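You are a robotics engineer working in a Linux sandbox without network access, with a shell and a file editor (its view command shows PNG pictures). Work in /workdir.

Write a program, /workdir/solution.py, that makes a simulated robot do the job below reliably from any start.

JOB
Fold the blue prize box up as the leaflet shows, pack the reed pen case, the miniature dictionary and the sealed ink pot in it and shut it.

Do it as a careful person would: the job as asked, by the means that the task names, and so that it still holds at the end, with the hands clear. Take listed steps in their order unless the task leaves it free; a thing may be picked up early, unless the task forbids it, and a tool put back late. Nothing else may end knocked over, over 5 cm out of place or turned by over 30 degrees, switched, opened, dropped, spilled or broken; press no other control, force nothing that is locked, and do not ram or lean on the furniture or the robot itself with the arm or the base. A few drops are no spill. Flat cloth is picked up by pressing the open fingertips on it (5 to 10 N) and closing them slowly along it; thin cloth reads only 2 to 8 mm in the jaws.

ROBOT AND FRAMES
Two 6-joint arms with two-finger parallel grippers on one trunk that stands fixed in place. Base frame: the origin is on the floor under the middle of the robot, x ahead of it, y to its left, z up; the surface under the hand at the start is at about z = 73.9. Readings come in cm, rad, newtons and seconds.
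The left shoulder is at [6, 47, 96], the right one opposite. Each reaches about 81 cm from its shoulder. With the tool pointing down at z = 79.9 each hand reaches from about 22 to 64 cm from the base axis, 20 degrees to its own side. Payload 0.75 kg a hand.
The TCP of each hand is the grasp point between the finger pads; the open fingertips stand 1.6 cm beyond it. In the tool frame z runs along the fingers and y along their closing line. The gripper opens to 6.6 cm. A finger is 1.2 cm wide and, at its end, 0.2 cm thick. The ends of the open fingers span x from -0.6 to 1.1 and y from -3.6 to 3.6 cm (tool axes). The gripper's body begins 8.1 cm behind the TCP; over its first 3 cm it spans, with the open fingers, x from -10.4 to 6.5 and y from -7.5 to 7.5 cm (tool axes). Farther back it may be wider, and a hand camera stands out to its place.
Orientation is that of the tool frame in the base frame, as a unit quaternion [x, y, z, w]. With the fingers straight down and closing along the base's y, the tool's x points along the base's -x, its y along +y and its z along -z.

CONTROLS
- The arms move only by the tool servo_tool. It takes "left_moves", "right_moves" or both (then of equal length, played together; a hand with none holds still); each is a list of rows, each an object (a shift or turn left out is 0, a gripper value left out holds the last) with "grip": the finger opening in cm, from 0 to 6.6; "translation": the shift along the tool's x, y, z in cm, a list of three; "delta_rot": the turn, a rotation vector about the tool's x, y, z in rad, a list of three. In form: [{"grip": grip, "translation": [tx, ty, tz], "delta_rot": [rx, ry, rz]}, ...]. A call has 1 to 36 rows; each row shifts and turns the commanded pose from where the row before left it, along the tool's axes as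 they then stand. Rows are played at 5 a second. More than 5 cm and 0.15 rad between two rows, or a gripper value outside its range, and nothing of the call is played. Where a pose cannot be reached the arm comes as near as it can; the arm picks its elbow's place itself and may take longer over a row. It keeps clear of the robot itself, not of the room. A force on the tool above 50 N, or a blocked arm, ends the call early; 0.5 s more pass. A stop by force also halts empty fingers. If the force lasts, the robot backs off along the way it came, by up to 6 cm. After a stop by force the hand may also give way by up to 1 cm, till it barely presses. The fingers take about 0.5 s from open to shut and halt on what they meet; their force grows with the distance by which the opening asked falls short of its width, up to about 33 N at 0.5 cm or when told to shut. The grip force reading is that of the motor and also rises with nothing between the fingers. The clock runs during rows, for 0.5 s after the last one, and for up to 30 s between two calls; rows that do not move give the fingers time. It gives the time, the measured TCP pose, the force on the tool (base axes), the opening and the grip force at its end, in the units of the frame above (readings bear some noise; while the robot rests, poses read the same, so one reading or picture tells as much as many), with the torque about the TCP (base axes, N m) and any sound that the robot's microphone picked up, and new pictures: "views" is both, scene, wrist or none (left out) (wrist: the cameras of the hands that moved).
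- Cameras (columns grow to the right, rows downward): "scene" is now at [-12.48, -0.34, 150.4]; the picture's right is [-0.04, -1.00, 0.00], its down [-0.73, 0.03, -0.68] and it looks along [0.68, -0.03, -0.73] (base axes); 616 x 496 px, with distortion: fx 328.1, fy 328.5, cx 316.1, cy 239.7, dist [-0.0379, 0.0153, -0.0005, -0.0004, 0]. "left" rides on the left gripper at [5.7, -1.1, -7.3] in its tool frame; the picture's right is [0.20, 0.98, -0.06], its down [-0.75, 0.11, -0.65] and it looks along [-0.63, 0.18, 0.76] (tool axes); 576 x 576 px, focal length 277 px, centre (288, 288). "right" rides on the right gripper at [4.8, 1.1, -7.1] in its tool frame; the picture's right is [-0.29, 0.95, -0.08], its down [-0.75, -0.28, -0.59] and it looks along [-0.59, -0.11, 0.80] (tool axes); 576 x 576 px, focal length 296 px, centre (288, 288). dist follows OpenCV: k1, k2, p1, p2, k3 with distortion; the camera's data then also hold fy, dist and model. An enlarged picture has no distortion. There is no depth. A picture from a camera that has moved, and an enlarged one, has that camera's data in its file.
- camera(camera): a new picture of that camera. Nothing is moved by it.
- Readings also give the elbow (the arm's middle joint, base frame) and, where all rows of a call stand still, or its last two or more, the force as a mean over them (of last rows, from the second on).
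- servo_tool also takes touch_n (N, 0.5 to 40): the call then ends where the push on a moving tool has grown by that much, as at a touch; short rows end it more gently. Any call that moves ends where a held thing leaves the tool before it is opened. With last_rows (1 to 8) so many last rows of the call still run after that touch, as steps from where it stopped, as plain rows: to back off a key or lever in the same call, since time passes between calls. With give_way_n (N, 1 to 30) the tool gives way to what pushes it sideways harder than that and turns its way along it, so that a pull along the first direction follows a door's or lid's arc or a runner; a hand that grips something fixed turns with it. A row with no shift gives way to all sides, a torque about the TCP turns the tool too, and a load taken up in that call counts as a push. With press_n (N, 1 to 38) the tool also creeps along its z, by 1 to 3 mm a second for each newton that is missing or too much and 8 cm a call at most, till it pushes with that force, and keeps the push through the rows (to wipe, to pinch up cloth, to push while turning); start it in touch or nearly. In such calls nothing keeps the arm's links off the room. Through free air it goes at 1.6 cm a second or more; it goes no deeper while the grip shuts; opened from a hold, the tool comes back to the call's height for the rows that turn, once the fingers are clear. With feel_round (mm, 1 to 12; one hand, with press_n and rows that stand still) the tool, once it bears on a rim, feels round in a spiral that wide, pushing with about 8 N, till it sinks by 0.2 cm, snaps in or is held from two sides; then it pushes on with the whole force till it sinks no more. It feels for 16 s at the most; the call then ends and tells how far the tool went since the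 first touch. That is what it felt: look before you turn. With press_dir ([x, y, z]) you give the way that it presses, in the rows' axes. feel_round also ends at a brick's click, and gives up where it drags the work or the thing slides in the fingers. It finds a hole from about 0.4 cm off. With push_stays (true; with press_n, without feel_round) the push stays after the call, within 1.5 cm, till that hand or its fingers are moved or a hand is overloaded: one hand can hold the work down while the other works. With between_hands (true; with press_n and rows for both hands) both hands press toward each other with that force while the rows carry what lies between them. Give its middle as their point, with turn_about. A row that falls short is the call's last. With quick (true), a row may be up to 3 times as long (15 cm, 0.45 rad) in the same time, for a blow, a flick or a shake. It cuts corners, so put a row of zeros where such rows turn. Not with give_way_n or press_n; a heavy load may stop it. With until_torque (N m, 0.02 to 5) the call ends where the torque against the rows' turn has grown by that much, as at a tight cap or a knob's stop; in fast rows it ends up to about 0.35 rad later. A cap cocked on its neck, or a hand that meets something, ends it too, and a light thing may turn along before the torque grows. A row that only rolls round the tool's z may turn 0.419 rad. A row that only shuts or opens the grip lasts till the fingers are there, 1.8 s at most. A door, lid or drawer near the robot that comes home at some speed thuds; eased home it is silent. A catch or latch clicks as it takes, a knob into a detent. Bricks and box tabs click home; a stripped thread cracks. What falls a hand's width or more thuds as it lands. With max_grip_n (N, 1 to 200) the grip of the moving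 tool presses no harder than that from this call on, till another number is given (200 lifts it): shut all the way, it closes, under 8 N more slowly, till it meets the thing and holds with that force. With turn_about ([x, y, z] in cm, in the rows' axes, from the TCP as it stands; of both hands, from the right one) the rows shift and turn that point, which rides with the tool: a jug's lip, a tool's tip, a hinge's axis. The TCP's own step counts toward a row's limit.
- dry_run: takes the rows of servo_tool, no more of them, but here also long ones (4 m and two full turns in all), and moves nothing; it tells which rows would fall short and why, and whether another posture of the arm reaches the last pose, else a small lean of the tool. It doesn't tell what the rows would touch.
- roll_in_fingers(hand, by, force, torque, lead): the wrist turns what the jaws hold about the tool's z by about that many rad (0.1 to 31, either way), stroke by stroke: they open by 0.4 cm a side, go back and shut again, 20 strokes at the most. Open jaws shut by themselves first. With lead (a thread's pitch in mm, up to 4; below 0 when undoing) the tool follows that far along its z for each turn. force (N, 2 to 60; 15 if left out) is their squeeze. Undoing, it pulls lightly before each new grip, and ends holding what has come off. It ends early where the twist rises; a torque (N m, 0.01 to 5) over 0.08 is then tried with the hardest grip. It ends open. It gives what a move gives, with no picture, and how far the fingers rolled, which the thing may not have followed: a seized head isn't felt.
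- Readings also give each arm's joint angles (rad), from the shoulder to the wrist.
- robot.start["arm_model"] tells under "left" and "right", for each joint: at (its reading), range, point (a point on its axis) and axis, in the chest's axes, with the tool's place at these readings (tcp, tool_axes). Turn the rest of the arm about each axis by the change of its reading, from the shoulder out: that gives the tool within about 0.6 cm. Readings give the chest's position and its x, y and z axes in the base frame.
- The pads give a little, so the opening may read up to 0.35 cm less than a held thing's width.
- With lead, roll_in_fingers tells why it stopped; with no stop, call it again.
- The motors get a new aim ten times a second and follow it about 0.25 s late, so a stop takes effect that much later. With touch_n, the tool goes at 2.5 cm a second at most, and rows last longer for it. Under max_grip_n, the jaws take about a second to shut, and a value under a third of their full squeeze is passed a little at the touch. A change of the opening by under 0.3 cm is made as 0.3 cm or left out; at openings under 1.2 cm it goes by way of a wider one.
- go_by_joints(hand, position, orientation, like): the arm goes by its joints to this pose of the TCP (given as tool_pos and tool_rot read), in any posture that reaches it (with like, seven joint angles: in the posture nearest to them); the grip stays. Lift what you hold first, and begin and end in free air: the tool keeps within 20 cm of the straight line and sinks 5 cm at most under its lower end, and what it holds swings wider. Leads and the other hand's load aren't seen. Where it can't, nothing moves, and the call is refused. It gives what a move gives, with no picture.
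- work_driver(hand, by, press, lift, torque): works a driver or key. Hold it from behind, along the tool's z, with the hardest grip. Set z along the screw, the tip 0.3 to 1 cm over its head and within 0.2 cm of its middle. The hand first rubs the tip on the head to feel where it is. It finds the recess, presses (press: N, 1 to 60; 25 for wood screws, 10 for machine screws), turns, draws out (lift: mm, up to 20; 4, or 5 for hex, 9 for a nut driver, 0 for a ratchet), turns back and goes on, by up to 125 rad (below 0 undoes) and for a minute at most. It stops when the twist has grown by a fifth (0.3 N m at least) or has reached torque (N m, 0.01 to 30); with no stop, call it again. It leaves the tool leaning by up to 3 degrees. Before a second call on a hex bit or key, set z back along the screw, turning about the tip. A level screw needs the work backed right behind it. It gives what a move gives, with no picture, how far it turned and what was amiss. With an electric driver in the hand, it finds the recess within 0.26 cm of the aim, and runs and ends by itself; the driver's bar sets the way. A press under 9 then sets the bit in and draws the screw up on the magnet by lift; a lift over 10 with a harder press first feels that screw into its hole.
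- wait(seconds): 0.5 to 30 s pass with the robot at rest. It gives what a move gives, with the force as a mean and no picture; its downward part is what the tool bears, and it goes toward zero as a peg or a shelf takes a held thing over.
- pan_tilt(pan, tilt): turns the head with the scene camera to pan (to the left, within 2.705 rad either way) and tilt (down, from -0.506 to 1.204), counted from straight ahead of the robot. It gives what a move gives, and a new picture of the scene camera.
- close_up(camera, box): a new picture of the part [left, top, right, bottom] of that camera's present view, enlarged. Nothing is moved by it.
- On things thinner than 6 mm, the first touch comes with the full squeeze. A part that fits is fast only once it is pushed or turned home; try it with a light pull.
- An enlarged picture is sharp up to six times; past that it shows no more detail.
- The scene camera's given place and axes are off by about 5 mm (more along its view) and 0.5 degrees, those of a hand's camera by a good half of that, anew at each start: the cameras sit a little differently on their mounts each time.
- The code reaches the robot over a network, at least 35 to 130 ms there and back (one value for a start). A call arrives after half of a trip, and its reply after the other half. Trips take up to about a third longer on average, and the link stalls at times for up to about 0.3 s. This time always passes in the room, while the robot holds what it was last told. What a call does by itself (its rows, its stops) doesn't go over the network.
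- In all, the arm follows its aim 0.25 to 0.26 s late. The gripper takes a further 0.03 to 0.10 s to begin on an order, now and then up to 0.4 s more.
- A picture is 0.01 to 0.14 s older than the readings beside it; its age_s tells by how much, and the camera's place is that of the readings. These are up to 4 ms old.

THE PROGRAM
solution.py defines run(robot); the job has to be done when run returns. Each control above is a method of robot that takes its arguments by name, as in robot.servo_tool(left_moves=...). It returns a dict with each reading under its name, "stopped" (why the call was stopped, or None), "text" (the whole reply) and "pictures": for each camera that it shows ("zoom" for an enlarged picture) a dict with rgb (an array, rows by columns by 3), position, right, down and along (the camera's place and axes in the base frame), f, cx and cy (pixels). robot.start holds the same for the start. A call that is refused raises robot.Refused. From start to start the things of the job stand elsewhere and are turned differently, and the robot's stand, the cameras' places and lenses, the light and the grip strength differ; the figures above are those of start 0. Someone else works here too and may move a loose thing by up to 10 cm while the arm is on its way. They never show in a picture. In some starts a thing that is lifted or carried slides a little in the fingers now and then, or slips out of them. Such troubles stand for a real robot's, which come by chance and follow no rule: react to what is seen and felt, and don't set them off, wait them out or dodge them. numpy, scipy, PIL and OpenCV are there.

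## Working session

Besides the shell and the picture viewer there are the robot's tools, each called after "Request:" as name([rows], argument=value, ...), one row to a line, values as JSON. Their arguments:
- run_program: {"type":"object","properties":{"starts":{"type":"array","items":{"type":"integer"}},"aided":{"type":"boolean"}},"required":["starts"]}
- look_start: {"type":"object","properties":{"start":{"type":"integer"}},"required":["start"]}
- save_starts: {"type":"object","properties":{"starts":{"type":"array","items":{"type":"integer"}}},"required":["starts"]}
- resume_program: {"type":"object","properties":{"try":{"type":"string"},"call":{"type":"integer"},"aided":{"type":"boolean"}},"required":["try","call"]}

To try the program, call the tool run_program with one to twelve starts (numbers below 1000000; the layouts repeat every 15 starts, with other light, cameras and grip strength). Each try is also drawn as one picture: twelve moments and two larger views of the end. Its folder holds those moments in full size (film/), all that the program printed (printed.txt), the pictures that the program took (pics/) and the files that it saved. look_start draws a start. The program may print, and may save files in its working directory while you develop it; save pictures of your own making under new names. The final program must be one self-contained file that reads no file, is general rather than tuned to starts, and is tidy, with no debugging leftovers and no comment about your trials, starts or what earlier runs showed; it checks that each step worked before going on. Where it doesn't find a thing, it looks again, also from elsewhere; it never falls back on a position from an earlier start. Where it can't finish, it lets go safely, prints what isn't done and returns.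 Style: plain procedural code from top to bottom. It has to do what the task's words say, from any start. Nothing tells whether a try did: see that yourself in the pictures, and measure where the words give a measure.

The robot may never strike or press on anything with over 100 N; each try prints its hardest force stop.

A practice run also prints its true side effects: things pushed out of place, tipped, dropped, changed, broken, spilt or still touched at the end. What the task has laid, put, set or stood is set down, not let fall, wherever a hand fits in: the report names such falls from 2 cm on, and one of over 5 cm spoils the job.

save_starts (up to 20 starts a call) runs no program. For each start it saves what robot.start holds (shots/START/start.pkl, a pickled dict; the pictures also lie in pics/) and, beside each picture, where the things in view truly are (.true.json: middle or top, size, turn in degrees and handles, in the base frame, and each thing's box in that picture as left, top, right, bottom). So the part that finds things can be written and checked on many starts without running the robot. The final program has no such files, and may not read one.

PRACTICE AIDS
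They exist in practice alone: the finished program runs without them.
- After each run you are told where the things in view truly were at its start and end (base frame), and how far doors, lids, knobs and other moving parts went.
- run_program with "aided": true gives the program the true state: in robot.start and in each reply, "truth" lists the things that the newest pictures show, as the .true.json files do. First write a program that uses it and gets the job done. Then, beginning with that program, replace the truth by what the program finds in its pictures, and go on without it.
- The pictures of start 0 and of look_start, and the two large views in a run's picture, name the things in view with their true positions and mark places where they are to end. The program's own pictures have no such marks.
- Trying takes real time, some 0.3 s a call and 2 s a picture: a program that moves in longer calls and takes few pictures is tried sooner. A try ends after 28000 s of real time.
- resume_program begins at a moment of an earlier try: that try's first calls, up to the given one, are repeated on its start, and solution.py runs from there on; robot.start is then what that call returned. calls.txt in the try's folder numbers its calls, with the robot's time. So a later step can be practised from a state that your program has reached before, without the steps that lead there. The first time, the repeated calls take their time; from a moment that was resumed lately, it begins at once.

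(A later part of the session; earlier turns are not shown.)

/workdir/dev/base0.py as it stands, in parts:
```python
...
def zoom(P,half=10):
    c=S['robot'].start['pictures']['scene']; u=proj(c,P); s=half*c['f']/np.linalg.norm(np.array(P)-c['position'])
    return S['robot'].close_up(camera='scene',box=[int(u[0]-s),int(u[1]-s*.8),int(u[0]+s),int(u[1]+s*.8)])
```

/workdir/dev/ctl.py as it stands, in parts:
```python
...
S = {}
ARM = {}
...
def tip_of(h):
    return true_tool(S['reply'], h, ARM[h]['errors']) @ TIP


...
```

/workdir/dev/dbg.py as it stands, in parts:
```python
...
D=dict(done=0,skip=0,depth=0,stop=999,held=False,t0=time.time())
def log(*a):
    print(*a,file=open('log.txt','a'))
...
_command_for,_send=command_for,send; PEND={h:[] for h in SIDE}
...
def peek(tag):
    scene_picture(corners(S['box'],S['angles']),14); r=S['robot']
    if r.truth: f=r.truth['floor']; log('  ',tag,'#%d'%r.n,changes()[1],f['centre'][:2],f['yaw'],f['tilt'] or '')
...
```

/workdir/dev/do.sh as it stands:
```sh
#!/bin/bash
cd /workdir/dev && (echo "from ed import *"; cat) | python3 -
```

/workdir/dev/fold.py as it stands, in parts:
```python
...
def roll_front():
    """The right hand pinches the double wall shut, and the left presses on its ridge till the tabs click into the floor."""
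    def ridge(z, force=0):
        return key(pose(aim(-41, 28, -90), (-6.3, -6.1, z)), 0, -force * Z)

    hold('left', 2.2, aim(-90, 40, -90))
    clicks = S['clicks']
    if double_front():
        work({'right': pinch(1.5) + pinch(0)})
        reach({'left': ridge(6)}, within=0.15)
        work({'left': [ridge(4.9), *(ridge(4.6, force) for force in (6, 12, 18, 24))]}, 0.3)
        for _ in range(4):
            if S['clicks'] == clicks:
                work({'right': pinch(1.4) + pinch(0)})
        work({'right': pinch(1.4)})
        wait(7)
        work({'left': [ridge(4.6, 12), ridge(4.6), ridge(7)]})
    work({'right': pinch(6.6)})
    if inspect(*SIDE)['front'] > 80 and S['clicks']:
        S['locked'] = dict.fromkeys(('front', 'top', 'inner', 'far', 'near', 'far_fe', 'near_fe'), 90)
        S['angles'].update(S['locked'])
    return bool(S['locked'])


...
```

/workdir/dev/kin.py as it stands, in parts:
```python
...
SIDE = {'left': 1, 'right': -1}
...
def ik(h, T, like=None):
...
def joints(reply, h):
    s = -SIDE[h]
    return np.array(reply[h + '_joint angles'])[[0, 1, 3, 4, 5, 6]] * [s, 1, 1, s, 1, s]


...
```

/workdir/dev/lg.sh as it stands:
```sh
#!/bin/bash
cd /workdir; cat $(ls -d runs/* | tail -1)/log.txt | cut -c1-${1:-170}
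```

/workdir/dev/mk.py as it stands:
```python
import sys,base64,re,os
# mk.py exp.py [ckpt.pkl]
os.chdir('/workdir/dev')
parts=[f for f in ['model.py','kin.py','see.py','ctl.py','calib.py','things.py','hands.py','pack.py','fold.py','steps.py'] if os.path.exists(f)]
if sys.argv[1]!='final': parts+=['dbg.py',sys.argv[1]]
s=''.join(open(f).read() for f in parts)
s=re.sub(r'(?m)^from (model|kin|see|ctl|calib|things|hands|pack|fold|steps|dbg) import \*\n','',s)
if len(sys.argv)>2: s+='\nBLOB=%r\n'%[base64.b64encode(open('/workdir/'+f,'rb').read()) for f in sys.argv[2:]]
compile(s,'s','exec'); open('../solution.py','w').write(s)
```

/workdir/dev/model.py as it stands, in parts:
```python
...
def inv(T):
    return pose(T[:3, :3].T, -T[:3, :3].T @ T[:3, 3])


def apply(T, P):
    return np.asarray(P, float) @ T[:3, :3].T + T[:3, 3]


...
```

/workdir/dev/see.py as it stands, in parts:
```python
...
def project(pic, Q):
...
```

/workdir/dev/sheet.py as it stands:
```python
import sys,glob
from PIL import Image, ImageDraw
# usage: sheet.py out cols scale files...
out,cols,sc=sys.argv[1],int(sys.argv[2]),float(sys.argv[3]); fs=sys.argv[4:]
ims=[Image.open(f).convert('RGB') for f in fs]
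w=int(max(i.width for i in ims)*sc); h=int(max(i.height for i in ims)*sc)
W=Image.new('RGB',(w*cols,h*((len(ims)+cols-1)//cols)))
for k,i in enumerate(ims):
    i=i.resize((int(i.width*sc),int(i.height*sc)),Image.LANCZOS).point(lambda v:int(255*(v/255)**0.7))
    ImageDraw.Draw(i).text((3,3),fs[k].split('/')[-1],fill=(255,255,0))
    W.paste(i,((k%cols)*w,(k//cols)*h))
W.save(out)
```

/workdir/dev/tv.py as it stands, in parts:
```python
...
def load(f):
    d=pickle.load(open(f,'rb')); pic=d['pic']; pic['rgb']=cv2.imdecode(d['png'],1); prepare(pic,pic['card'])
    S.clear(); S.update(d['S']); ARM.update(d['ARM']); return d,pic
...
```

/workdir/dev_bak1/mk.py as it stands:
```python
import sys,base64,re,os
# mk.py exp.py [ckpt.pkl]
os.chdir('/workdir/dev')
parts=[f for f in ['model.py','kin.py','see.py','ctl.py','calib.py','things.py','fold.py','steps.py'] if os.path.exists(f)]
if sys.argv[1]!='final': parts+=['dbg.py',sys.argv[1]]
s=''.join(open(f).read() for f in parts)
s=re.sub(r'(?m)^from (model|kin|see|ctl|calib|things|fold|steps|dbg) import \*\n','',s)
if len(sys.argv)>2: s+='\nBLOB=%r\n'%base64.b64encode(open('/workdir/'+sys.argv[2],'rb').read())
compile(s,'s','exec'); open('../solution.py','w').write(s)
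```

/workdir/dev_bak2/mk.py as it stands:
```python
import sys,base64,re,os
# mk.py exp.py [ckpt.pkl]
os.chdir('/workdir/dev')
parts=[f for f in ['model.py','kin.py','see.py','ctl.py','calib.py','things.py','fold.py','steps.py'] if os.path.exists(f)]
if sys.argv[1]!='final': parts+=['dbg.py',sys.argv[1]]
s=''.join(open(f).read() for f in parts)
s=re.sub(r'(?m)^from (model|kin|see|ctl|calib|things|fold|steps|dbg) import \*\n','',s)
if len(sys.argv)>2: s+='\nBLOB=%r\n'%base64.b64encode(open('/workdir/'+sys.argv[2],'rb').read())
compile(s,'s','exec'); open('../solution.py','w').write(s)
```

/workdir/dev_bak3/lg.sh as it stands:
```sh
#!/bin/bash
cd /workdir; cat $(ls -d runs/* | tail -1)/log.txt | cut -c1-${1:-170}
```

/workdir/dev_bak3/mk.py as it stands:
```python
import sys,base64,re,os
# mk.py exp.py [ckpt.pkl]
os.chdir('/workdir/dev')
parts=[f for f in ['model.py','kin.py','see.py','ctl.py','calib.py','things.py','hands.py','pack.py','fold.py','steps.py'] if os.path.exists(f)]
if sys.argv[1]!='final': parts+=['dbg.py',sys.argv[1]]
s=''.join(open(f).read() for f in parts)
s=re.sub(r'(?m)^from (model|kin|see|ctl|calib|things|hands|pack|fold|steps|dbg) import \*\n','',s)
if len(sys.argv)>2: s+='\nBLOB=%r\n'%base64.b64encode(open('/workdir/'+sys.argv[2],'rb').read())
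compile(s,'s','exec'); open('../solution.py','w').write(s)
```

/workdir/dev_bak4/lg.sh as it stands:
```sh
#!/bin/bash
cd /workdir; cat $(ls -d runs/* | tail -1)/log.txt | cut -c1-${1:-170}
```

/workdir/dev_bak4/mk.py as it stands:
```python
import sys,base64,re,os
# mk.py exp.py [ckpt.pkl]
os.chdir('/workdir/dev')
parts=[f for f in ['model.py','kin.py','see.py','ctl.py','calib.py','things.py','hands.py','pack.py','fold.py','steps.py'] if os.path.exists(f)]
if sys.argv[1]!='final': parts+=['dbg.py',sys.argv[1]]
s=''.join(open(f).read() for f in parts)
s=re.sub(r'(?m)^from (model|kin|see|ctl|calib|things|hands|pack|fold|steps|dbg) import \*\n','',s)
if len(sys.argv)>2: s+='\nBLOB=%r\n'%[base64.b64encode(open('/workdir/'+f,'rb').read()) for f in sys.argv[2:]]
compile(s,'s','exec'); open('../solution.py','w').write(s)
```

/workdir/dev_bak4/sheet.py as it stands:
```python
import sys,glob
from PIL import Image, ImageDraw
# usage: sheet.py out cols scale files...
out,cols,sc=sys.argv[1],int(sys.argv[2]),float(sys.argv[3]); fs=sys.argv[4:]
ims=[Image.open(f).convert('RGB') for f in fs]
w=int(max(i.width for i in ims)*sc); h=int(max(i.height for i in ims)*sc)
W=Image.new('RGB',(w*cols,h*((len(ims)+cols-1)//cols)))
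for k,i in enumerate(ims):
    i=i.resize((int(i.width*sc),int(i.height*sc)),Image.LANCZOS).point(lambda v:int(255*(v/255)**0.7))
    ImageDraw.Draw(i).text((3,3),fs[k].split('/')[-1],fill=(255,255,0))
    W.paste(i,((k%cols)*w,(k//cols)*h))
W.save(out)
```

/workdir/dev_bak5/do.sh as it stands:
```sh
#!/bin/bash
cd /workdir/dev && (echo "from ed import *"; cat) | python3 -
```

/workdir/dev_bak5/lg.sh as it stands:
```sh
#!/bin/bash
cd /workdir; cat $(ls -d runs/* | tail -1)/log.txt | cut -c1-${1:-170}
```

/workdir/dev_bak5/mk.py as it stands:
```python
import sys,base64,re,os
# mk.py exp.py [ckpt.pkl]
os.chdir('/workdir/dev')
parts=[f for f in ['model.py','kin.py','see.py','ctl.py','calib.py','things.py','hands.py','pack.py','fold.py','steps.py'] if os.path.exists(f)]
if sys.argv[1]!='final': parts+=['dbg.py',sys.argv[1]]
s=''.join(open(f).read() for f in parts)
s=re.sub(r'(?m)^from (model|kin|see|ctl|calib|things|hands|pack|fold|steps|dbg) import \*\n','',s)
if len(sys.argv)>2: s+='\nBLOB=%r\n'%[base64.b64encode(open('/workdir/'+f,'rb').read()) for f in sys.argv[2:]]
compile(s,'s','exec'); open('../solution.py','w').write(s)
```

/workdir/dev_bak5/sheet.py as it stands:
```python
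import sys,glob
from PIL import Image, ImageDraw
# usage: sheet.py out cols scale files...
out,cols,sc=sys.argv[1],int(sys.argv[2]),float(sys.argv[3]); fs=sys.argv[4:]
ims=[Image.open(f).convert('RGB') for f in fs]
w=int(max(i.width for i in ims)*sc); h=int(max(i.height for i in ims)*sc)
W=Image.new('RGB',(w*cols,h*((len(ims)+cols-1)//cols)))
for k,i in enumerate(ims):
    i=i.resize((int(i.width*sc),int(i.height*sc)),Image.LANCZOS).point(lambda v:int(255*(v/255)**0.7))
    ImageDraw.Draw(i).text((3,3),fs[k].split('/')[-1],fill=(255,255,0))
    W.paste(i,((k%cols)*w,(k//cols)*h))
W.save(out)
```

```bash
cd /workdir && dev/lg.sh
```

```text
== 18 roll_front  #305 t575 real 0
    right goal [ 5.2  -5.94  3.54] at [ 5.17 -5.91  3.48] push [ 0.   0.  -3.6] F [0.7, 1.3, 6.3] w 4.71 1.8
   row 12/12 #308 far=80 far_be=84 far_fe=89 front=88 inner=76 near=83 near_be=87 near_fe=89 top=18 [38.3, -7.9] -3.0 
    right goal [ 5.2  -6.15  1.66] at [ 5.22 -5.69  2.61] push [ 0.  0. -4.] F [-9.1, -5.6, 19.5] w 2.14 15.8
   row 15/15 #310 far=84 front=90 inner=114 near=84 top=29 [38.3, -7.9] -3.0 
    right goal [ 5.2  -6.33  2.61] at [ 5.21 -6.27  2.53] push [ 0.  0. -4.] F [-2.9, -2.7, 8.1] w 0.96 31.3
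   row 5/5 #312 far=87 inner=124 near=87 top=49 [38.3, -7.9] -3.0 
    right goal [ 5.2  -6.33  1.8 ] at [ 5.03 -6.39  1.49] push [ 0.  0. -4.] F [1.4, 1.9, 3.8] w 0.78 33.2
   row 10/10 #314 inner=122 top=58 [38.2, -7.9] -3.0 
   CHECK 315 {'hands': -0.1}
    left goal [-6.3 -6.1  4.6] at [-6.3  -5.68  4.8 ] push [  0.   0. -24.] F [8.7, -21.4, 27.5] w 0.0 19.3
   row 5/5 #318 inner=119 top=60 [38.2, -7.7] -4.0 
    right goal [ 5.2  -6.33  1.8 ] at [ 4.84 -6.16  1.46] push [ 0.  0. -4.] F [-1.8, 1.1, 0.4] w 0.84 32.6
   row 10/10 #320 inner=108 top=72 [38.2, -7.5] -5.0 
   [321 606s] heard: click, click
    right goal [ 5.2  -6.33  1.8 ] at [ 4.8  -6.18  1.46] push [ 0.  0. -4.] F [0.4, 1.8, -0.7] w 0.84 32.9
   row 10/10 #322 far=89 inner=97 near=89 top=84 [38.2, -7.5] -5.0 
    right goal [ 5.2  -6.33  1.8 ] at [ 4.8  -6.18  1.46] push [ 0.  0. -4.] F [-0.3, -0.5, 0.1] w 1.43 0.0
   row 5/5 #324  [38.2, -7.5] -5.0 
   held #326 inner=94 top=86 [38.2, -7.5] -5.0 
    left goal [-6.3 -6.1  7. ] at [-6.35 -6.09  7.08] push [0. 0. 0.] F [0.2, 1.9, -2.9] w 0.0 19.2
   row 3/3 #328  [38.2, -7.5] -5.0 
    right goal [ 5.2  -6.33  1.8 ] at [ 4.81 -6.19  1.46] push [ 0.  0. -4.] F [-1.0, 0.1, 0.3] w 6.57 0.1
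   row 5/5 #330  [38.2, -7.5] -5.0 
   look #332 d0.6 s0.72 (38.4 -7.5 -5.4)   
```

```bash
cd /workdir && dev/do.sh <<'E'
sub('fold.py',"(-6.3, -6.1, z)), 0, -force * Z)","(-6.3, -6.25, z)), 0, -force * Z)")
sub('fold.py',"for force in (6, 12, 18, 24))]}, 0.3)","for force in (7, 14, 21, 27))]}, 0.3)")
E
python3 dev/sm.py 068 9 16 | cut -c1-330 | grep -v "^1[3-6] fold_ear.*(.*) | [a-z_=0-9 ]*$" | head -70
```

```text
##### 068_start45
##### 068_start47
9 start_fold near #116 | [131 205s] stopped in row 4 (right hand): 50 N  | near=17
10 start_fold far #135 | d0.7 far=18
11 fold_wall near #156 | CHECK 169 {'hands': -0.2} | ins e(0.1 0.4 0.3) p16 | (near=146 near_be=-27 near_fe=-27) | near=86 near_be=-12 EST near_fe -12/-27?
12 fold_wall far #176 | ins e(0.1 0.1 0.2) p15 | (far=146 far_be=-27 far_fe=-27 near_fe=-12) | far=86 far_be=-11 EST far_fe -11/-27?
13 fold_ear near_fe #186 | (near=90 near_fe=147) | [196 331s] stopped in row 1 (right hand): the held thing left the tool | near=85 near_fe=84
16 fold_ear far_be #239 | (far=90 far_be=145) | [249 448s] stopped in row 6 (left hand): the arm was blocked | d4.3 EST inner 3/0 far 85/90? far_be 85/145?
16 fold_ear far_be #253 | far=85 far_be=85 | [260 470s] stopped in row 4 (left hand): 50 N  | d4.0 EST inner 3/0 | (far=90 far_be=142) | [280 512s] stopped in row 6 (right hand): 50 N  | !! d5.5 EST far 84/90? far_be 85/142?
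##### 068_start48
9 start_fold near #110 | d1.8 near=18
10 start_fold far #127 | d0.5 | d1.1 EST far 18/0?
11 fold_wall near #158 | far=18 | d0.5 | CHECK 167 {'right slab': -0.3} | CHECK 169 {'hands': -0.3} | ins e(0.1 -0.0 0.0) p12 | (near=150 near_be=-41 near_fe=-41) | near=88 near_be=-19 EST near_fe -19/-41?
12 fold_wall far #176 | ins e(0.0 0.1 0.2) p16 | (far=144 far_be=-23 far_fe=-23 near_fe=-19) | far=85 far_be=-8 EST far_fe -10/-23? far_be -12/-8
16 fold_ear far_be #227 | (far=86 far_be=148) | far=82 EST far_be 87/148?
##### 068_start49
##### 068_start50
9 start_fold near #79 | d1.5 near=18
10 start_fold far #96 | d0.5 | d0.9 EST far 3/0? | FAILED start_fold far
10 start_fold far #125 | far=3 | d0.8 EST far 20/3?
11 fold_wall near #145 | far=20 | CHECK 153 {'right slab': -0.6} | CHECK 154 {'hands': -0.2} | ins e(-0.1 0.0 -0.1) p11 | (near=147 near_be=-31 near_fe=-31) | d0.5 near=87 near_be=-15 EST near_fe -15/-31?
12 fold_wall far #162 | ins e(0.2 0.1 0.2) p14 | (far=145 far_be=-25 far_fe=-25 near_fe=-15) | far=86 far_be=-10 EST far_fe -11/-25?
16 fold_ear far_be #212 | (far=88 far_be=147) | far=84 EST far_be 85/147?
##### 068_start53
##### 068_start54
##### 068_start55
9 start_fold near #109 | d0.6 near=3 | FAILED start_fold near
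9 start_fold near #127 | d2.2 near=19
10 start_fold far #144 | d0.6 | d1.3 | FAILED start_fold far
10 start_fold far #173 | d0.9 EST far 9/0?
11 fold_wall near #190 | far=9 | CHECK 198 {'right slab': -1.0} | CHECK 200 {'right slab': -0.2, 'hands': -0.2} | ins e(-0.1 0.1 0.1) p12 | (near=146 near_be=-28 near_fe=-28) | near=87 near_be=-13 EST near_fe -13/-28?
12 fold_wall far #207 | ins e(0.1 0.1 0.1) p13 | (far=141 far_be=-14 far_fe=-14 near_fe=-13) | far=83 far_be=-1 EST far_fe -0/-14? far_be -12/-1
13 fold_ear near_fe #217 | EST far_be -12/-1 | (near=89 near_fe=148) | near=86 near_fe=86 EST far_be -12/-1
14 fold_ear far_fe #228 | EST far_fe -0/-14? far_be -12/-1 | (far=89 far_fe=150) | far=81 far_fe=89 EST far_be -12/-1
16 fold_ear far_be #260 | (far=86 far_be=148) | far=80 EST far_be 84/148?
##### 068_start57
9 start_fold near #118 | [131 209s] stopped in row 4 (right hand): 50 N  | near=13
10 start_fold far #135 | d0.8 far=4 | FAILED start_fold far
10 start_fold far #152 | d0.8 far=20
11 fold_wall near #169 | CHECK 180 {'right slab': -0.2} | CHECK 181 {'hands': -0.2} | ins e(-0.1 0.2 0.1) p12 | (near=143 near_be=-21 near_fe=-21) | near=84 near_be=-8 EST near_fe -9/-21?
12 fold_wall far #189 | ins e(0.2 0.2 0.2) p11 | (far=144 far_be=-22 far_fe=-22 near_fe=-8) | far=85 far_be=-8 EST far_fe -9/-22? far_be -12/-8
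16 fold_ear far_be #241 | CHECK 248 {'left reach': -0.2} | (far=88 far_be=142) | far=84 EST far_be 84/142?
##### 068_start59
9 start_fold near #115 | d2.0 near=16
10 start_fold far #136 | d1.2 EST far 18/0?
11 fold_wall near #166 | far=18 | d0.4 | CHECK 174 {'right slab': -0.2} | CHECK 177 {'hands': -0.2} | ins e(0.0 0.1 0.1) p11 | (near=136 near_be=-4 near_fe=-4) | d0.7 near=80 near_be=-1 EST near_fe -1/-4?
12 fold_wall far #185 | ins e(0.1 -0.0 0.1) p10 | (far=140 far_be=-12 far_fe=-12 near_fe=-1) | d0.5 far=83 far_be=-1 EST far_fe -0/-12? far_be -12/-1
13 fold_ear near_fe #196 | EST far_be -12/-1 | (near=88 near_fe=147) | near=80 near_fe=87 EST far_be -12/-1
14 fold_ear far_fe #207 | EST far_fe -0/-12? far_be -12/-1 | (far=89 far_fe=148) | far=82 far_fe=87 EST far_be -12/-1
16 fold_ear far_be #236 | (far=88 far_be=145) | far=82 EST far_be 86/145?
```

```bash
cd /workdir && grep -n -A12 "== 16" runs/068_start47/log.txt | cut -c1-170 | head -32; sed -n 244,252p runs/068_start47/calls.txt; grep "== 1[45]" -A4 runs/068_start47/log.txt | cut -c1-150
```

```text
87:== 16 fold_ear far_be #239 t418 real 397
88-   look #240 d0.0 s0.91 (39.0 -8.0 -4.0)   
89-   held #247 far=90 far_be=145 [39.1, -8.0] -4.0 
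90-   [249 448s] stopped in row 6 (left hand): the arm was blocked; the commanded pose is now the measured one
91-   ERROR fold_ear far_be stopped in row 6 (left hand): the arm was blocked; the commanded pose is now the measured one
92-   look #253 d4.3 s0.92 (36.9 -4.5 2.9)   EST inner 3/0 far 85/90? far_be 85/145?
93:== 16 fold_ear far_be #253 t458 real 442
94-   look #255 d0.0 s0.91 (36.9 -4.6 2.9) far=85 far_be=85  
95-   look #258 d0.0 s0.90 (36.9 -4.6 2.9)   
96-   [260 470s] stopped in row 4 (left hand): the force on the tool passed its limit at 50 N (the readings are from after the 
97-   ERROR slide_box  stopped in row 4 (left hand): the force on the tool passed its limit at 50 N (the readings are from after the stop); the commanded pose is now the 
98-   look #264 d4.0 s0.92 (38.7 -8.1 0.4)   EST inner 3/0
99-   look #265 d0.0 s0.93 (38.7 -8.0 0.4)   
100-   look #267 d0.0 s0.93 (38.8 -8.0 0.4)   
101-   look #270 d0.0 s0.92 (38.7 -8.0 0.4)   
102-   look #272 d0.0 s0.93 (38.8 -8.1 0.4)   
103-   look #273 d0.0 s0.93 (38.8 -8.1 0.4)   
104-   held #278 far=90 far_be=142 [38.7, -8.1] 0.0 
105-   [280 512s] stopped in row 6 (right hand): the force on the tool passed its limit at 50 N (the readings are from after the
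--
108:== 16 fold_ear far_be #286 t522 real 516
109-   look #288 d0.0 s0.92 (35.9 -3.4 1.9) far=84 far_be=85  
110-   look #292 d0.0 s0.89 (35.9 -3.4 1.9)   
111-   [294 538s] stopped in row 5 (left hand): the force on the tool passed its limit at 50 N (the readings are from after the 
112-   ERROR slide_box  stopped in row 5 (left hand): the force on the tool passed its limit at 50 N (the readings are from after the stop); the commanded pose is now the
113-   look #300!! d4.9 s0.92 (38.5 -7.4 -0.3)   EST inner 3/0
114-   look #301 d0.0 s0.92 (38.5 -7.4 -0.3)   
115-   look #303 d0.0 s0.93 (38.5 -7.4 -0.3)   
116-   look #306 d0.0 s0.92 (38.5 -7.4 -0.3)   
117-   look #308 d0.0 s0.93 (38.5 -7.4 -0.3)   
118-   look #309 d0.0 s0.92 (38.5 -7.4 -0.3)   
119-   held #314 far=90 far_be=141 [38.5, -7.5] -1.0 
244 430.3 s servo_tool
245 435.1 s servo_tool
246 442.6 s wait
247 442.7 s close_up
248 446.1 s servo_tool
249 447.7 s servo_tool
250 450.3 s servo_tool
251 453.1 s servo_tool
252 457.6 s servo_tool
== 14 fold_ear far_fe #199 t337 real 308
   look #200 d0.0 s0.92 (39.2 -8.1 -4.3)   
   look #202 d0.0 s0.90 (39.1 -8.1 -4.3)   
   look #206 d0.0 s0.91 (39.1 -8.1 -4.3)   
   look #208 d0.0 s0.91 (39.1 -8.1 -4.3)   
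--
== 15 fold_ear near_be #220 t377 real 351
   look #222 d0.0 s0.91 (39.0 -7.9 -3.9)   
   look #224 d0.0 s0.92 (39.0 -7.9 -3.9)   
   look #226 d0.0 s0.93 (39.0 -7.9 -3.9)   
   look #228 d0.0 s0.93 (39.0 -8.0 -3.9)   
```

```bash
cd /workdir && ls runs/068_start47/film runs/068_start47/ck_15*; python3 - <<'E'
import glob,json,os
fs=sorted(glob.glob('/workdir/runs/068_start47/pics/*zoom.png')); print([os.path.basename(f)[:3] for f in fs][-42:])
print(json.load(open(fs[-30][:-3]+'json')).keys())
E
grep -c . runs/068_start47/calls.txt; grep close_up runs/068_start47/calls.txt | tail -42 | awk '{printf "%s ",$1}'
```

```text
runs/068_start47/ck_15_239.pkl

runs/068_start47/film:
00_0s.png
01_21s.png
02_61s.png
03_90s.png
04_117s.png
05_148s.png
06_210s.png
07_263s.png
08_330s.png
09_412s.png
10_577s.png
11_659s.png
['261', '263', '265', '266', '275', '278', '279', '287', '293', '296', '299', '305', '306', '308', '311', '314', '315', '320', '327', '328', '329', '331', '335', '342', '343', '344', '345', '347', '350', '352', '353', '359', '362', '364', '367', '381', '383', '385', '390', '392', '396', '407']
dict_keys(['position', 'right', 'down', 'along', 'f', 'cx', 'cy', 'age_s'])
360
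224 226 228 229 236 239 240 247 253 255 258 264 265 267 270 272 273 278 284 285 286 288 292 298 299 300 301 303 306 308 309 314 317 319 322 335 337 339 344 346 349 360 
```

```bash
cd /workdir && cat > dev/e2.py <<'E'
D.update(steps=1,maxfail=1,held=True)
_s2=send
def send(c,**o):
    if not D.get('slow'): return _s2(c,**o)
    for h in SIDE: PEND[h].clear()
    for i in range(7):
        try: _send({h:v[i:i+1] for h,v in c.items()},**o)
        finally:
            log(i,np.degrees(ik('left',c['left'][i][0])).round(),np.degrees(joints(S['reply'],'left')).round(),(inv(S['box'])@tip_of('left'))[:3,3],S['reply']['left_wrist_force'],S['reply']['right_wrist_force']); peek('r')
    raise SystemExit
_i2=inspect
def inspect(*h):
    D['slow']=h==('left',); return _i2(*h)
E
python3 dev/mk.py e2.py runs/068_start47/ck_15_*.pkl
```

```text
(no output)
```

Request:
resume_program(try="068_start47", call=239, aided=true)

```text
start 47: the program ran to its end; ended at 451 s after 19 calls; force stops 2, the hardest at 50 N; side effects: prize roll is still touched; prize right side is still touched; prize right back ear is still touched; picture: runs/075_start47/film.png
truly, at the start (base frame, cm): blue prize box middle [44.9, -3.7, 73.3], turned -10.0 degrees; reed pen case middle [47.9, 38.5, 74.3], turned 14.0 degrees; blue prize box inside top [44.9, -3.5, 73.5], turned -10.0 degrees; miniature dictionary middle [58.4, -27.9, 74.6], turned -91.0 degrees; sealed ink pot middle [38.2, -31.2, 74.9], turned -74.0 degrees; blue prize box left lid wing middle [38.2, 15.1, 73.3], turned to 0.0 degrees (shut 90.0, open 0.0); blue prize box inner wall middle [42.5, -17.2, 73.3], turned to 0.0 degrees (shut 90.0, open 0.0); blue prize box lid middle [47.8, 13.2, 73.3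], turned to -0.0 degrees (shut 90.0, open 0.0); blue prize box left back ear middle [35.7, 6.8, 73.3], turned to 0.0 degrees (shut 90.0, open 0.0); blue prize box wall top middle [42.9, -14.8, 73.3], turned to -0.0 degrees (shut 90.0, open 0.0); blue prize box lid flap middle [49.2, 20.9, 73.3], turned to 0.0 degrees (shut 90.0, open 0.0); blue prize box back wall middle [46.4, 5.0, 73.3], turned to -0.0 degrees (shut 90.0, open 0.0); blue prize box front wall middle [43.3, -12.4, 73.3], turned to -0.0 degrees (shut 90.0, open 0.0); blue prize box right front ear middle [53.9, -14.5, 73.3], turned to -0.0 degrees (shut 90.0, open 0.0); blue prize box left front ear middle [32.6, -10.7, 73.3], turned to -0.0 degrees (shut 90.0, open 0.0); blue prize box left side middle [34.2, -1.8, 73.3], turned to 0.0 degrees (shut 90.0, open 0.0)
truly, at the end (base frame, cm): blue prize box middle [36.9, -6.1, 73.8], turned 5.0 degrees; reed pen case middle [47.9, 38.5, 74.3], turned 14.0 degrees; blue prize box inside top [36.9, -5.9, 74.0], turned 5.0 degrees; miniature dictionary middle [52.1, -36.4, 74.6], turned -90.0 degrees; sealed ink pot middle [42.1, -37.4, 74.9], turned -90.0 degrees; blue prize box right back ear middle [42.9, 0.3, 76.2], turned to 102.7 degrees (shut 90.0, open 0.0); blue prize box wall top middle [37.9, -17.3, 73.4], turned to 3.2 degrees (shut 90.0, open 0.0); blue prize box inner wall middle [38.2, -19.7, 73.4], turned to 4.1 degrees (shut 90.0, open 0.0); blue prize box front wall middle [37.7, -14.8, 73.7], turned to -8.2 degrees (shut 90.0, open 0.0); blue prize box right side middle [45.8, -5.2, 76.0], turned to 82.9 degrees (shut 90.0, open 0.0); blue prize box left front ear middle [31.3, -13.2, 76.4], turned to 84.2 degrees (shut 90.0, open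 0.0); blue prize box back wall middle [36.1, 2.7, 73.7], turned to -0.2 degrees (shut 90.0, open 0.0); blue prize box right front ear middle [43.7, -11.9, 76.4], turned to 87.0 degrees (shut 90.0, open 0.0); blue prize box right lid wing middle [45.1, 12.1, 73.5], turned to 0.1 degrees (shut 90.0, open 0.0); blue prize box left back ear middle [29.8, -0.2, 76.2], turned to 86.5 degrees (shut 90.0, open 0.0); blue prize box lid middle [35.4, 11.0, 73.5], turned to 0.0 degrees (shut 90.0, open 0.0)
truly, parts that move: blue prize box left lid wing turns from 90 (shut) to 0 (open) degrees: 0 at the start, 0 to 0.1 on the way, 0.1 at the end; blue prize box inner wall turns from 90 (shut) to 0 (open) degrees: 0 at the start, 0 to 4.2 on the way, 4.1 at the end; blue prize box lid turns from 90 (shut) to 0 (open) degrees: -0 at the start, -0 to -0 on the way, 0 at the end; blue prize box left back ear turns from 90 (shut) to 0 (open) degrees: 0 at the start, -27.3 to 146.8 on the way, 86.5 at the end; blue prize box wall top turns from 90 (shut) to 0 (open) degrees: -0 at the start, -0 to 7.6 on the way, 3.2 at the end; blue prize box lid flap turns from 90 (shut) to 0 (open) degrees: 0 at the start, 0 to 0 on the way, 0 at the end; blue prize box back wall turns from 90 (shut) to 0 (open) degrees: -0 at the start, -0.7 to 0.5 on the way, -0.2 at the end; blue prize box front wall turns from 90 (shut) to 0 (open) degrees: -0 at the start, -8.3 to 0.3 on the way, -8.2 at the end
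```

```bash
cd /workdir && dev/lg.sh; python3 dev/sheet.py /tmp/t.png 3 0.6 $(ls $(ls -d runs/* | tail -1)/pics/*zoom.png | sed -n '3p;6p;8p')
```

```text
== 16 fold_ear far_be #239 t418 real 339
   look #240 d0.0 s0.91 (39.0 -8.0 -4.0) far=83 far_be=-11 far_fe=87 near=82 near_be=87 near_fe=84  
   held #248 far=90 far_be=144 [39.1, -8.0] -4.0 
0 [ -41.   54.   62.  -31.   48. -104.] [ -44.   56.   62.  -35.   47. -105.] [4.61 6.1  2.82] [-0.4, -26.9, -10.8] [6.7, 14.3, 15.2]
   r #251 far=88 far_be=104 front=-5 top=5 [37.8, -7.2] 1.0 1
1 [ -41.   52.   62.  -30.   50. -106.] [ -44.   55.   62.  -33.   50. -107.] [4.13 6.47 3.37] [-3.8, -21.9, -13.1] [3.8, 13.5, 15.6]
   r #253 far_be=102 top=8 [37.5, -7.0] 3.0 2
2 [ -41.   50.   61.  -29.   52. -108.] [ -44.   55.   62.  -32.   51. -108.] [3.81 6.83 3.4 ] [3.4, -27.5, -16.6] [4.4, 11.8, 14.3]
   r #255 far=85 [37.3, -6.8] 4.0 3
   [256 451s] stopped in row 1 (left hand): the force on the tool passed its limit at 50 N (the readings are from after the 
3 [ -40.   45.   68.  -28.   51. -107.] [ -44.   54.   65.  -32.   51. -109.] [3.4  7.81 2.87] [-4.5, 4.8, -1.0] [0.3, 0.5, 3.0]
   r #257 far=83 front=-8 inner=4 top=3 [36.9, -6.1] 5.0 1
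   ERROR fold_ear far_be stopped in row 1 (left hand): the force on the tool passed its limit at 50 N (the readings are from after the stop); the commanded pose is now th
   failed #258  [36.9, -6.1] 5.0 1
```

View /tmp/t.png

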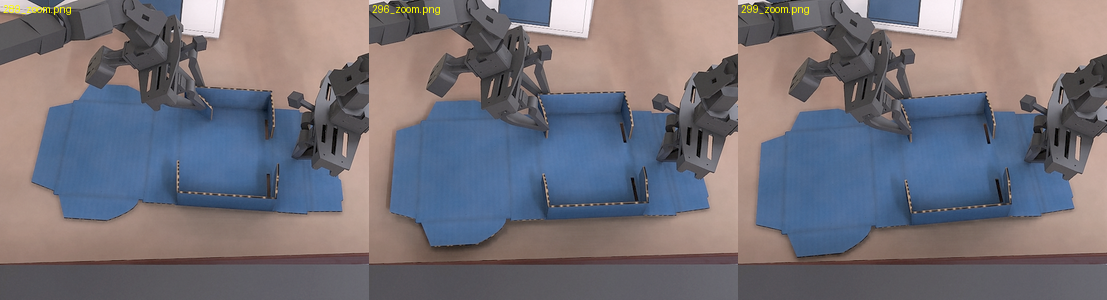

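```bash
cd /workdir && cat > dev/e2.py <<'E'
D.update(steps=2,maxfail=1,held=True,trace=lambda n:ARM['right']['push'][2]<-15)
E
python3 dev/mk.py e2.py runs/068_start57/ck_16_*.pkl
```

```text
(no output)
```

Request:
resume_program(try="068_start57", call=253, aided=true)

```text
start 57: the program ran to its end; ended at 502 s after 16 calls; force stops 2, the hardest at 50 N; side effects: prize front is still touched; picture: runs/076_start57/film.png
truly, at the start (base frame, cm): blue prize box middle [43.8, -19.6, 74.0], turned -2.0 degrees; reed pen case middle [56.4, 27.9, 74.9], turned -46.0 degrees; blue prize box inside top [43.8, -19.4, 74.1], turned -2.0 degrees; miniature dictionary middle [46.7, -39.7, 75.0], turned -80.0 degrees; sealed ink pot middle [36.0, -38.6, 75.4], turned -124.0 degrees; blue prize box left front ear middle [32.6, -28.2, 74.0], turned to -0.0 degrees (shut 90.0, open 0.0); blue prize box wall top middle [43.3, -30.9, 74.0], turned to -0.0 degrees (shut 90.0, open 0.0); blue prize box front wall middle [43.4, -28.4, 74.0], turned to -0.0 degrees (shut 90.0, open 0.0); blue prize box inner wall middle [43.2, -33.4, 74.0], turned to 0.0 degrees (shut 90.0, open 0.0); blue prize box left side middle [33.0, -19.2, 74.0], turned to 0.0 degrees (shut 90.0, open 0.0); blue prize box left lid wing middle [34.7, -1.8, 74.0], turned to 0.0 degrees (shut 90.0, open 0.0); blue prize box lid middle [44.5, -2.5, 74.0], turned to -0.0 degrees (shut 90.0, open 0.0); blue prize box lid flap middle [44.8, 5.3, 74.0], turned to 0.0 degrees (shut 90.0, open 0.0); blue prize box left back ear middle [33.4, -10.4, 74.0], turned to 0.0 degrees (shut 90.0, open 0.0); blue prize box back wall middle [44.2, -10.8, 74.0], turned to -0.0 degrees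 (shut 90.0, open 0.0); blue prize box right front ear middle [54.2, -29.1, 74.0], turned to -0.0 degrees (shut 90.0, open 0.0)
truly, at the end (base frame, cm): blue prize box middle [38.6, -9.4, 74.0], turned -3.0 degrees; reed pen case middle [56.4, 27.9, 74.9], turned -46.0 degrees; blue prize box inside top [38.6, -9.3, 74.1], turned -3.0 degrees; miniature dictionary middle [47.5, -41.1, 75.0], turned -89.0 degrees; sealed ink pot middle [41.7, -49.5, 75.4], turned -179.0 degrees; blue prize box wall top middle [37.9, -20.7, 74.0], turned to 0.7 degrees (shut 90.0, open 0.0); blue prize box inner wall middle [37.8, -23.2, 74.3], turned to 8.2 degrees (shut 90.0, open 0.0); blue prize box front wall middle [38.1, -18.3, 74.0], turned to -0.0 degrees (shut 90.0, open 0.0); blue prize box right front ear middle [44.4, -16.2, 76.4], turned to 87.4 degrees (shut 90.0, open 0.0); blue prize box left front ear middle [32.0, -15.5, 76.4], turned to 87.1 degrees (shut 90.0, open 0.0); blue prize box lid flap middle [40.1, 15.5, 74.0], turned to 0.0 degrees (shut 90.0, open 0.0); blue prize box right side middle [47.5, -10.0, 76.1], turned to 84.1 degrees (shut 90.0, open 0.0); blue prize box left side middle [29.7, -8.9, 76.1], turned to 82.7 degrees (shut 90.0, open 0.0); blue prize box lid middle [39.6, 7.7, 74.0], turned to 0.0 degrees (shut 90.0, open 0.0); blue prize box left lid wing middle [29.9, 8.5, 74.0], turned to 0.0 degrees (shut 90.0, open 0.0); blue prize box right back ear middle [45.5, -3.3, 76.3], turned to 84.0 degrees (shut 90.0, open 0.0)
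truly, parts that move: blue prize box left front ear turns from 90 (shut) to 0 (open) degrees: -0 at the start, -21.2 to 147.5 on the way, 87.1 at the end; blue prize box wall top turns from 90 (shut) to 0 (open) degrees: -0 at the start, -0 to 15 on the way, 0.7 at the end; blue prize box front wall turns from 90 (shut) to 0 (open) degrees: -0 at the start, -0.1 to 0.2 on the way, -0 at the end; blue prize box inner wall turns from 90 (shut) to 0 (open) degrees: 0 at the start, 0 to 17.9 on the way, 8.2 at the end; blue prize box left side turns from 90 (shut) to 0 (open) degrees: 0 at the start, 0 to 143.4 on the way, 82.7 at the end; blue prize box left lid wing turns from 90 (shut) to 0 (open) degrees: 0 at the start, 0 to 0 on the way, 0 at the end; blue prize box lid turns from 90 (shut) to 0 (open) degrees: -0 at the start, -0.1 to -0 on the way, 0 at the end; blue prize box lid flap turns from 90 (shut) to 0 (open) degrees: 0 at the start, 0 to 0 on the way, 0 at the end
```

```bash
cd /workdir && dev/lg.sh
```

```text
== 17 raise_front  #253 t476 real 368
   look #255 d0.1 s0.89 (38.8 -9.9 -4.0) far=84 far_be=142 far_fe=87 near=83 near_be=85 near_fe=87  
   look #259 d0.0 s0.91 (38.8 -9.9 -4.0) far_be=84  
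   #260 right goal [ -0.   -12.44   0.14] at [ -0.03 -13.24   0.1 ] push [  0.   0. -28.] F [4.0, -2.6, 40.7] w 6.21 1.2
   #261 right goal [ -0.   -12.45   0.09] at [ -0.03 -13.24   0.07] push [  0.   0. -28.] F [-4.8, -6.8, 32.3] w 6.21 0.5
   #262 right goal [  0.   -12.45   0.04] at [ -0.02 -13.21   0.01] push [  0.   0. -28.] F [-6.0, -7.2, 33.0] w 6.22 1.6
   #263 right goal [ -0.   -12.46  -0.01] at [ -0.02 -13.16  -0.03] push [  0.   0. -28.] F [-6.5, -9.7, 30.3] w 6.14 0.0
   #264 right goal [ -0.   -12.46  -0.01] at [ -0.02 -12.92  -0.  ] push [  0.   0. -28.] F [-7.4, -8.9, 30.1] w 5.7 11.7
   #265 right goal [  0.   -12.45   0.41] at [ -0.02 -12.91   0.35] push [  0.   0. -28.] F [-8.6, -9.1, 30.0] w 5.66 11.2
   #266 right goal [ -0.   -12.38   0.87] at [  0.03 -12.82   0.79] push [  0.   0. -28.] F [-12.8, -13.7, 34.2] w 5.58 11.7
   #267 right goal [ -0.   -12.24   1.32] at [  0.04 -12.62   1.21] push [  0.   0. -28.] F [-18.4, -18.3, 37.1] w 5.49 7.6
   [268 502s] stopped in row 5 (right hand): the force on the tool passed its limit at 50 N (the readings are from after the
   ERROR start_fold top stopped in row 5 (right hand): the force on the tool passed its limit at 50 N (the readings are from after the stop); the commanded pose is now th
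   failed #269 inner=8 [38.6, -9.4] -3.0 
```

```bash
cd /workdir && cat > dev/e2.py <<'E'
D.update(steps=1,maxfail=1,held=True)
_w2=work
def work(p,step=2.5,**o):
    D['chunk']={16:3} if step in(.5,.8) else {}; D['wrist']=1
    _w2(p,step,**o)
    if step==.8: raise SystemExit
def tipshot(h,s,r=110):
    uv=project(dict(f=285,cx=288,cy=288),apply(inv(ARM[h]['mount']),[.3,0,1.5]))
    Image.fromarray(S['robot'].close_up(camera=h,box=[int(v) for v in np.clip(np.r_[uv-r,uv+r],0,576)])['pictures']['zoom']['rgb']).save('w_%03d.png'%S['robot'].n)
E
python3 dev/mk.py e2.py runs/068_start47/ck_15_*.pkl
```

```text
(no output)
```

Request:
resume_program(try="068_start47", call=239, aided=true)

```text
start 47: the program ran to its end; ended at 453 s after 32 calls; force stops 0; side effects: prize front is still touched; picture: runs/077_start47/film.png
truly, at the start (base frame, cm): blue prize box middle [44.9, -3.7, 73.3], turned -10.0 degrees; reed pen case middle [47.9, 38.5, 74.3], turned 14.0 degrees; blue prize box inside top [44.9, -3.5, 73.5], turned -10.0 degrees; miniature dictionary middle [58.4, -27.9, 74.6], turned -91.0 degrees; sealed ink pot middle [38.2, -31.2, 74.9], turned -74.0 degrees; blue prize box left lid wing middle [38.2, 15.1, 73.3], turned to 0.0 degrees (shut 90.0, open 0.0); blue prize box inner wall middle [42.5, -17.2, 73.3], turned to 0.0 degrees (shut 90.0, open 0.0); blue prize box lid middle [47.8, 13.2, 73.3], turned to -0.0 degrees (shut 90.0, open 0.0); blue prize box left back ear middle [35.7, 6.8, 73.3], turned to 0.0 degrees (shut 90.0, open 0.0); blue prize box wall top middle [42.9, -14.8, 73.3], turned to -0.0 degrees (shut 90.0, open 0.0); blue prize box lid flap middle [49.2, 20.9, 73.3], turned to 0.0 degrees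 (shut 90.0, open 0.0); blue prize box back wall middle [46.4, 5.0, 73.3], turned to -0.0 degrees (shut 90.0, open 0.0); blue prize box front wall middle [43.3, -12.4, 73.3], turned to -0.0 degrees (shut 90.0, open 0.0); blue prize box right front ear middle [53.9, -14.5, 73.3], turned to -0.0 degrees (shut 90.0, open 0.0); blue prize box left front ear middle [32.6, -10.7, 73.3], turned to -0.0 degrees (shut 90.0, open 0.0); blue prize box left side middle [34.2, -1.8, 73.3], turned to 0.0 degrees (shut 90.0, open 0.0)
truly, at the end (base frame, cm): blue prize box middle [39.0, -8.0, 73.4], turned -4.0 degrees; reed pen case middle [47.9, 38.5, 74.3], turned 14.0 degrees; blue prize box inside top [39.0, -7.9, 73.5], turned -4.0 degrees; miniature dictionary middle [52.1, -36.4, 74.6], turned -90.0 degrees; sealed ink pot middle [42.1, -37.4, 74.9], turned -90.0 degrees; blue prize box wall top middle [38.2, -19.3, 73.3], turned to 0.4 degrees (shut 90.0, open 0.0); blue prize box front wall middle [38.4, -16.8, 73.3], turned to -0.0 degrees (shut 90.0, open 0.0); blue prize box right back ear middle [45.9, -1.9, 75.7], turned to 82.3 degrees (shut 90.0, open 0.0); blue prize box inner wall middle [38.0, -21.8, 73.4], turned to -0.0 degrees (shut 90.0, open 0.0); blue prize box left front ear middle [32.3, -14.2, 75.8], turned to 84.2 degrees (shut 90.0, open 0.0); blue prize box right front ear middle [44.6, -14.9, 75.7], turned to 87.1 degrees (shut 90.0, open 0.0); blue prize box back wall middle [39.6, 0.8, 73.4], turned to -0.1 degrees (shut 90.0, open 0.0); blue prize box right lid wing middle [50.0, 8.6, 73.4], turned to 0.1 degrees (shut 90.0, open 0.0); blue prize box right side middle [47.8, -8.7, 75.5], turned to 85.6 degrees (shut 90.0, open 0.0); blue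 prize box lid middle [40.2, 9.1, 73.4], turned to 0.1 degrees (shut 90.0, open 0.0); blue prize box left side middle [30.1, -7.4, 75.5], turned to 82.1 degrees (shut 90.0, open 0.0)
truly, parts that move: blue prize box left lid wing turns from 90 (shut) to 0 (open) degrees: 0 at the start, 0 to 0.1 on the way, 0.1 at the end; blue prize box inner wall turns from 90 (shut) to 0 (open) degrees: 0 at the start, 0 to 0 on the way, -0 at the end; blue prize box lid turns from 90 (shut) to 0 (open) degrees: -0 at the start, -0 to 0.1 on the way, 0.1 at the end; blue prize box left back ear turns from 90 (shut) to 0 (open) degrees: 0 at the start, 0 to 86.7 on the way, 86.7 at the end; blue prize box wall top turns from 90 (shut) to 0 (open) degrees: -0 at the start, -0 to 0.4 on the way, 0.4 at the end; blue prize box lid flap turns from 90 (shut) to 0 (open) degrees: 0 at the start, 0 to 0 on the way, 0 at the end; blue prize box back wall turns from 90 (shut) to 0 (open) degrees: -0 at the start, -0.5 to -0 on the way, -0.1 at the end; blue prize box front wall turns from 90 (shut) to 0 (open) degrees: -0 at the start, -0 to 0.2 on the way, -0 at the end
```

```bash
cd /workdir && dev/lg.sh; python3 dev/sheet.py /tmp/t.png 4 0.42 $(ls -d runs/* | tail -1)/w_*.png
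```

```text
== 16 fold_ear far_be #239 t418 real 0
   look #240 d0.0 s0.90 (39.0 -8.0 -4.0) far=83 far_be=-11 far_fe=87 near=82 near_be=87 near_fe=84  
    left goal [7.5 5.7 1.9] at [7.02 5.49 2.02] push [-0.3 -4.   0. ] F [-7.8, 7.3, 2.3] w 4.74 0.0
   row 3/11 #248 far_be=109 [39.1, -8.0] -4.0 
    left goal [7.43 4.81 2.12] at [7.26 4.64 2.19] push [-0.3 -4.   0. ] F [-8.4, 9.0, 2.6] w 4.12 0.0
   row 6/11 #251 far_be=121 [39.1, -8.0] -4.0 
    left goal [7.47 4.02 2.35] at [7.41 3.94 2.4 ] push [-0.3 -4.   0. ] F [-7.9, 9.7, 1.3] w 3.1 0.3
   row 9/11 #254 far=90 far_be=136 [39.1, -8.0] -4.0 
    left goal [7.69 3.57 2.5 ] at [7.52 3.44 2.52] push [-0.3 -4.   0. ] F [-1.4, 1.6, 1.7] w 2.76 0.1
   row 11/11 #257 far_be=144 [39.0, -8.0] -4.0 
   held #259  [39.0, -8.0] -4.0 
    left goal [7.47 4.02 2.35] at [7.21 3.31 2.52] push [-0.3 -4.   0. ] F [11.5, -10.7, -3.6] w 3.07 1.3
   row 3/11 #262 far=92 far_be=142 [39.0, -8.0] -4.0 
    left goal [7.43 4.81 2.12] at [6.78 3.84 2.1 ] push [-0.3 -4.   0. ] F [10.2, -10.1, -0.5] w 4.12 0.9
   row 6/11 #265 far=90 far_be=128 [39.0, -8.0] -4.0 
    left goal [7.5 5.7 1.9] at [6.88 4.94 1.82] push [-0.3 -4.   0. ] F [9.3, -8.1, -4.1] w 4.84 0.1
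   row 9/11 #268 far=86 far_be=114 [39.0, -8.0] -4.0 
    left goal [7.85 8.93 1.5 ] at [7.5  8.77 1.25] push [0. 0. 0.] F [8.3, -7.1, -3.4] w 4.34 0.1
   row 11/11 #271 far_be=82 [39.0, -8.0] -4.0 
```

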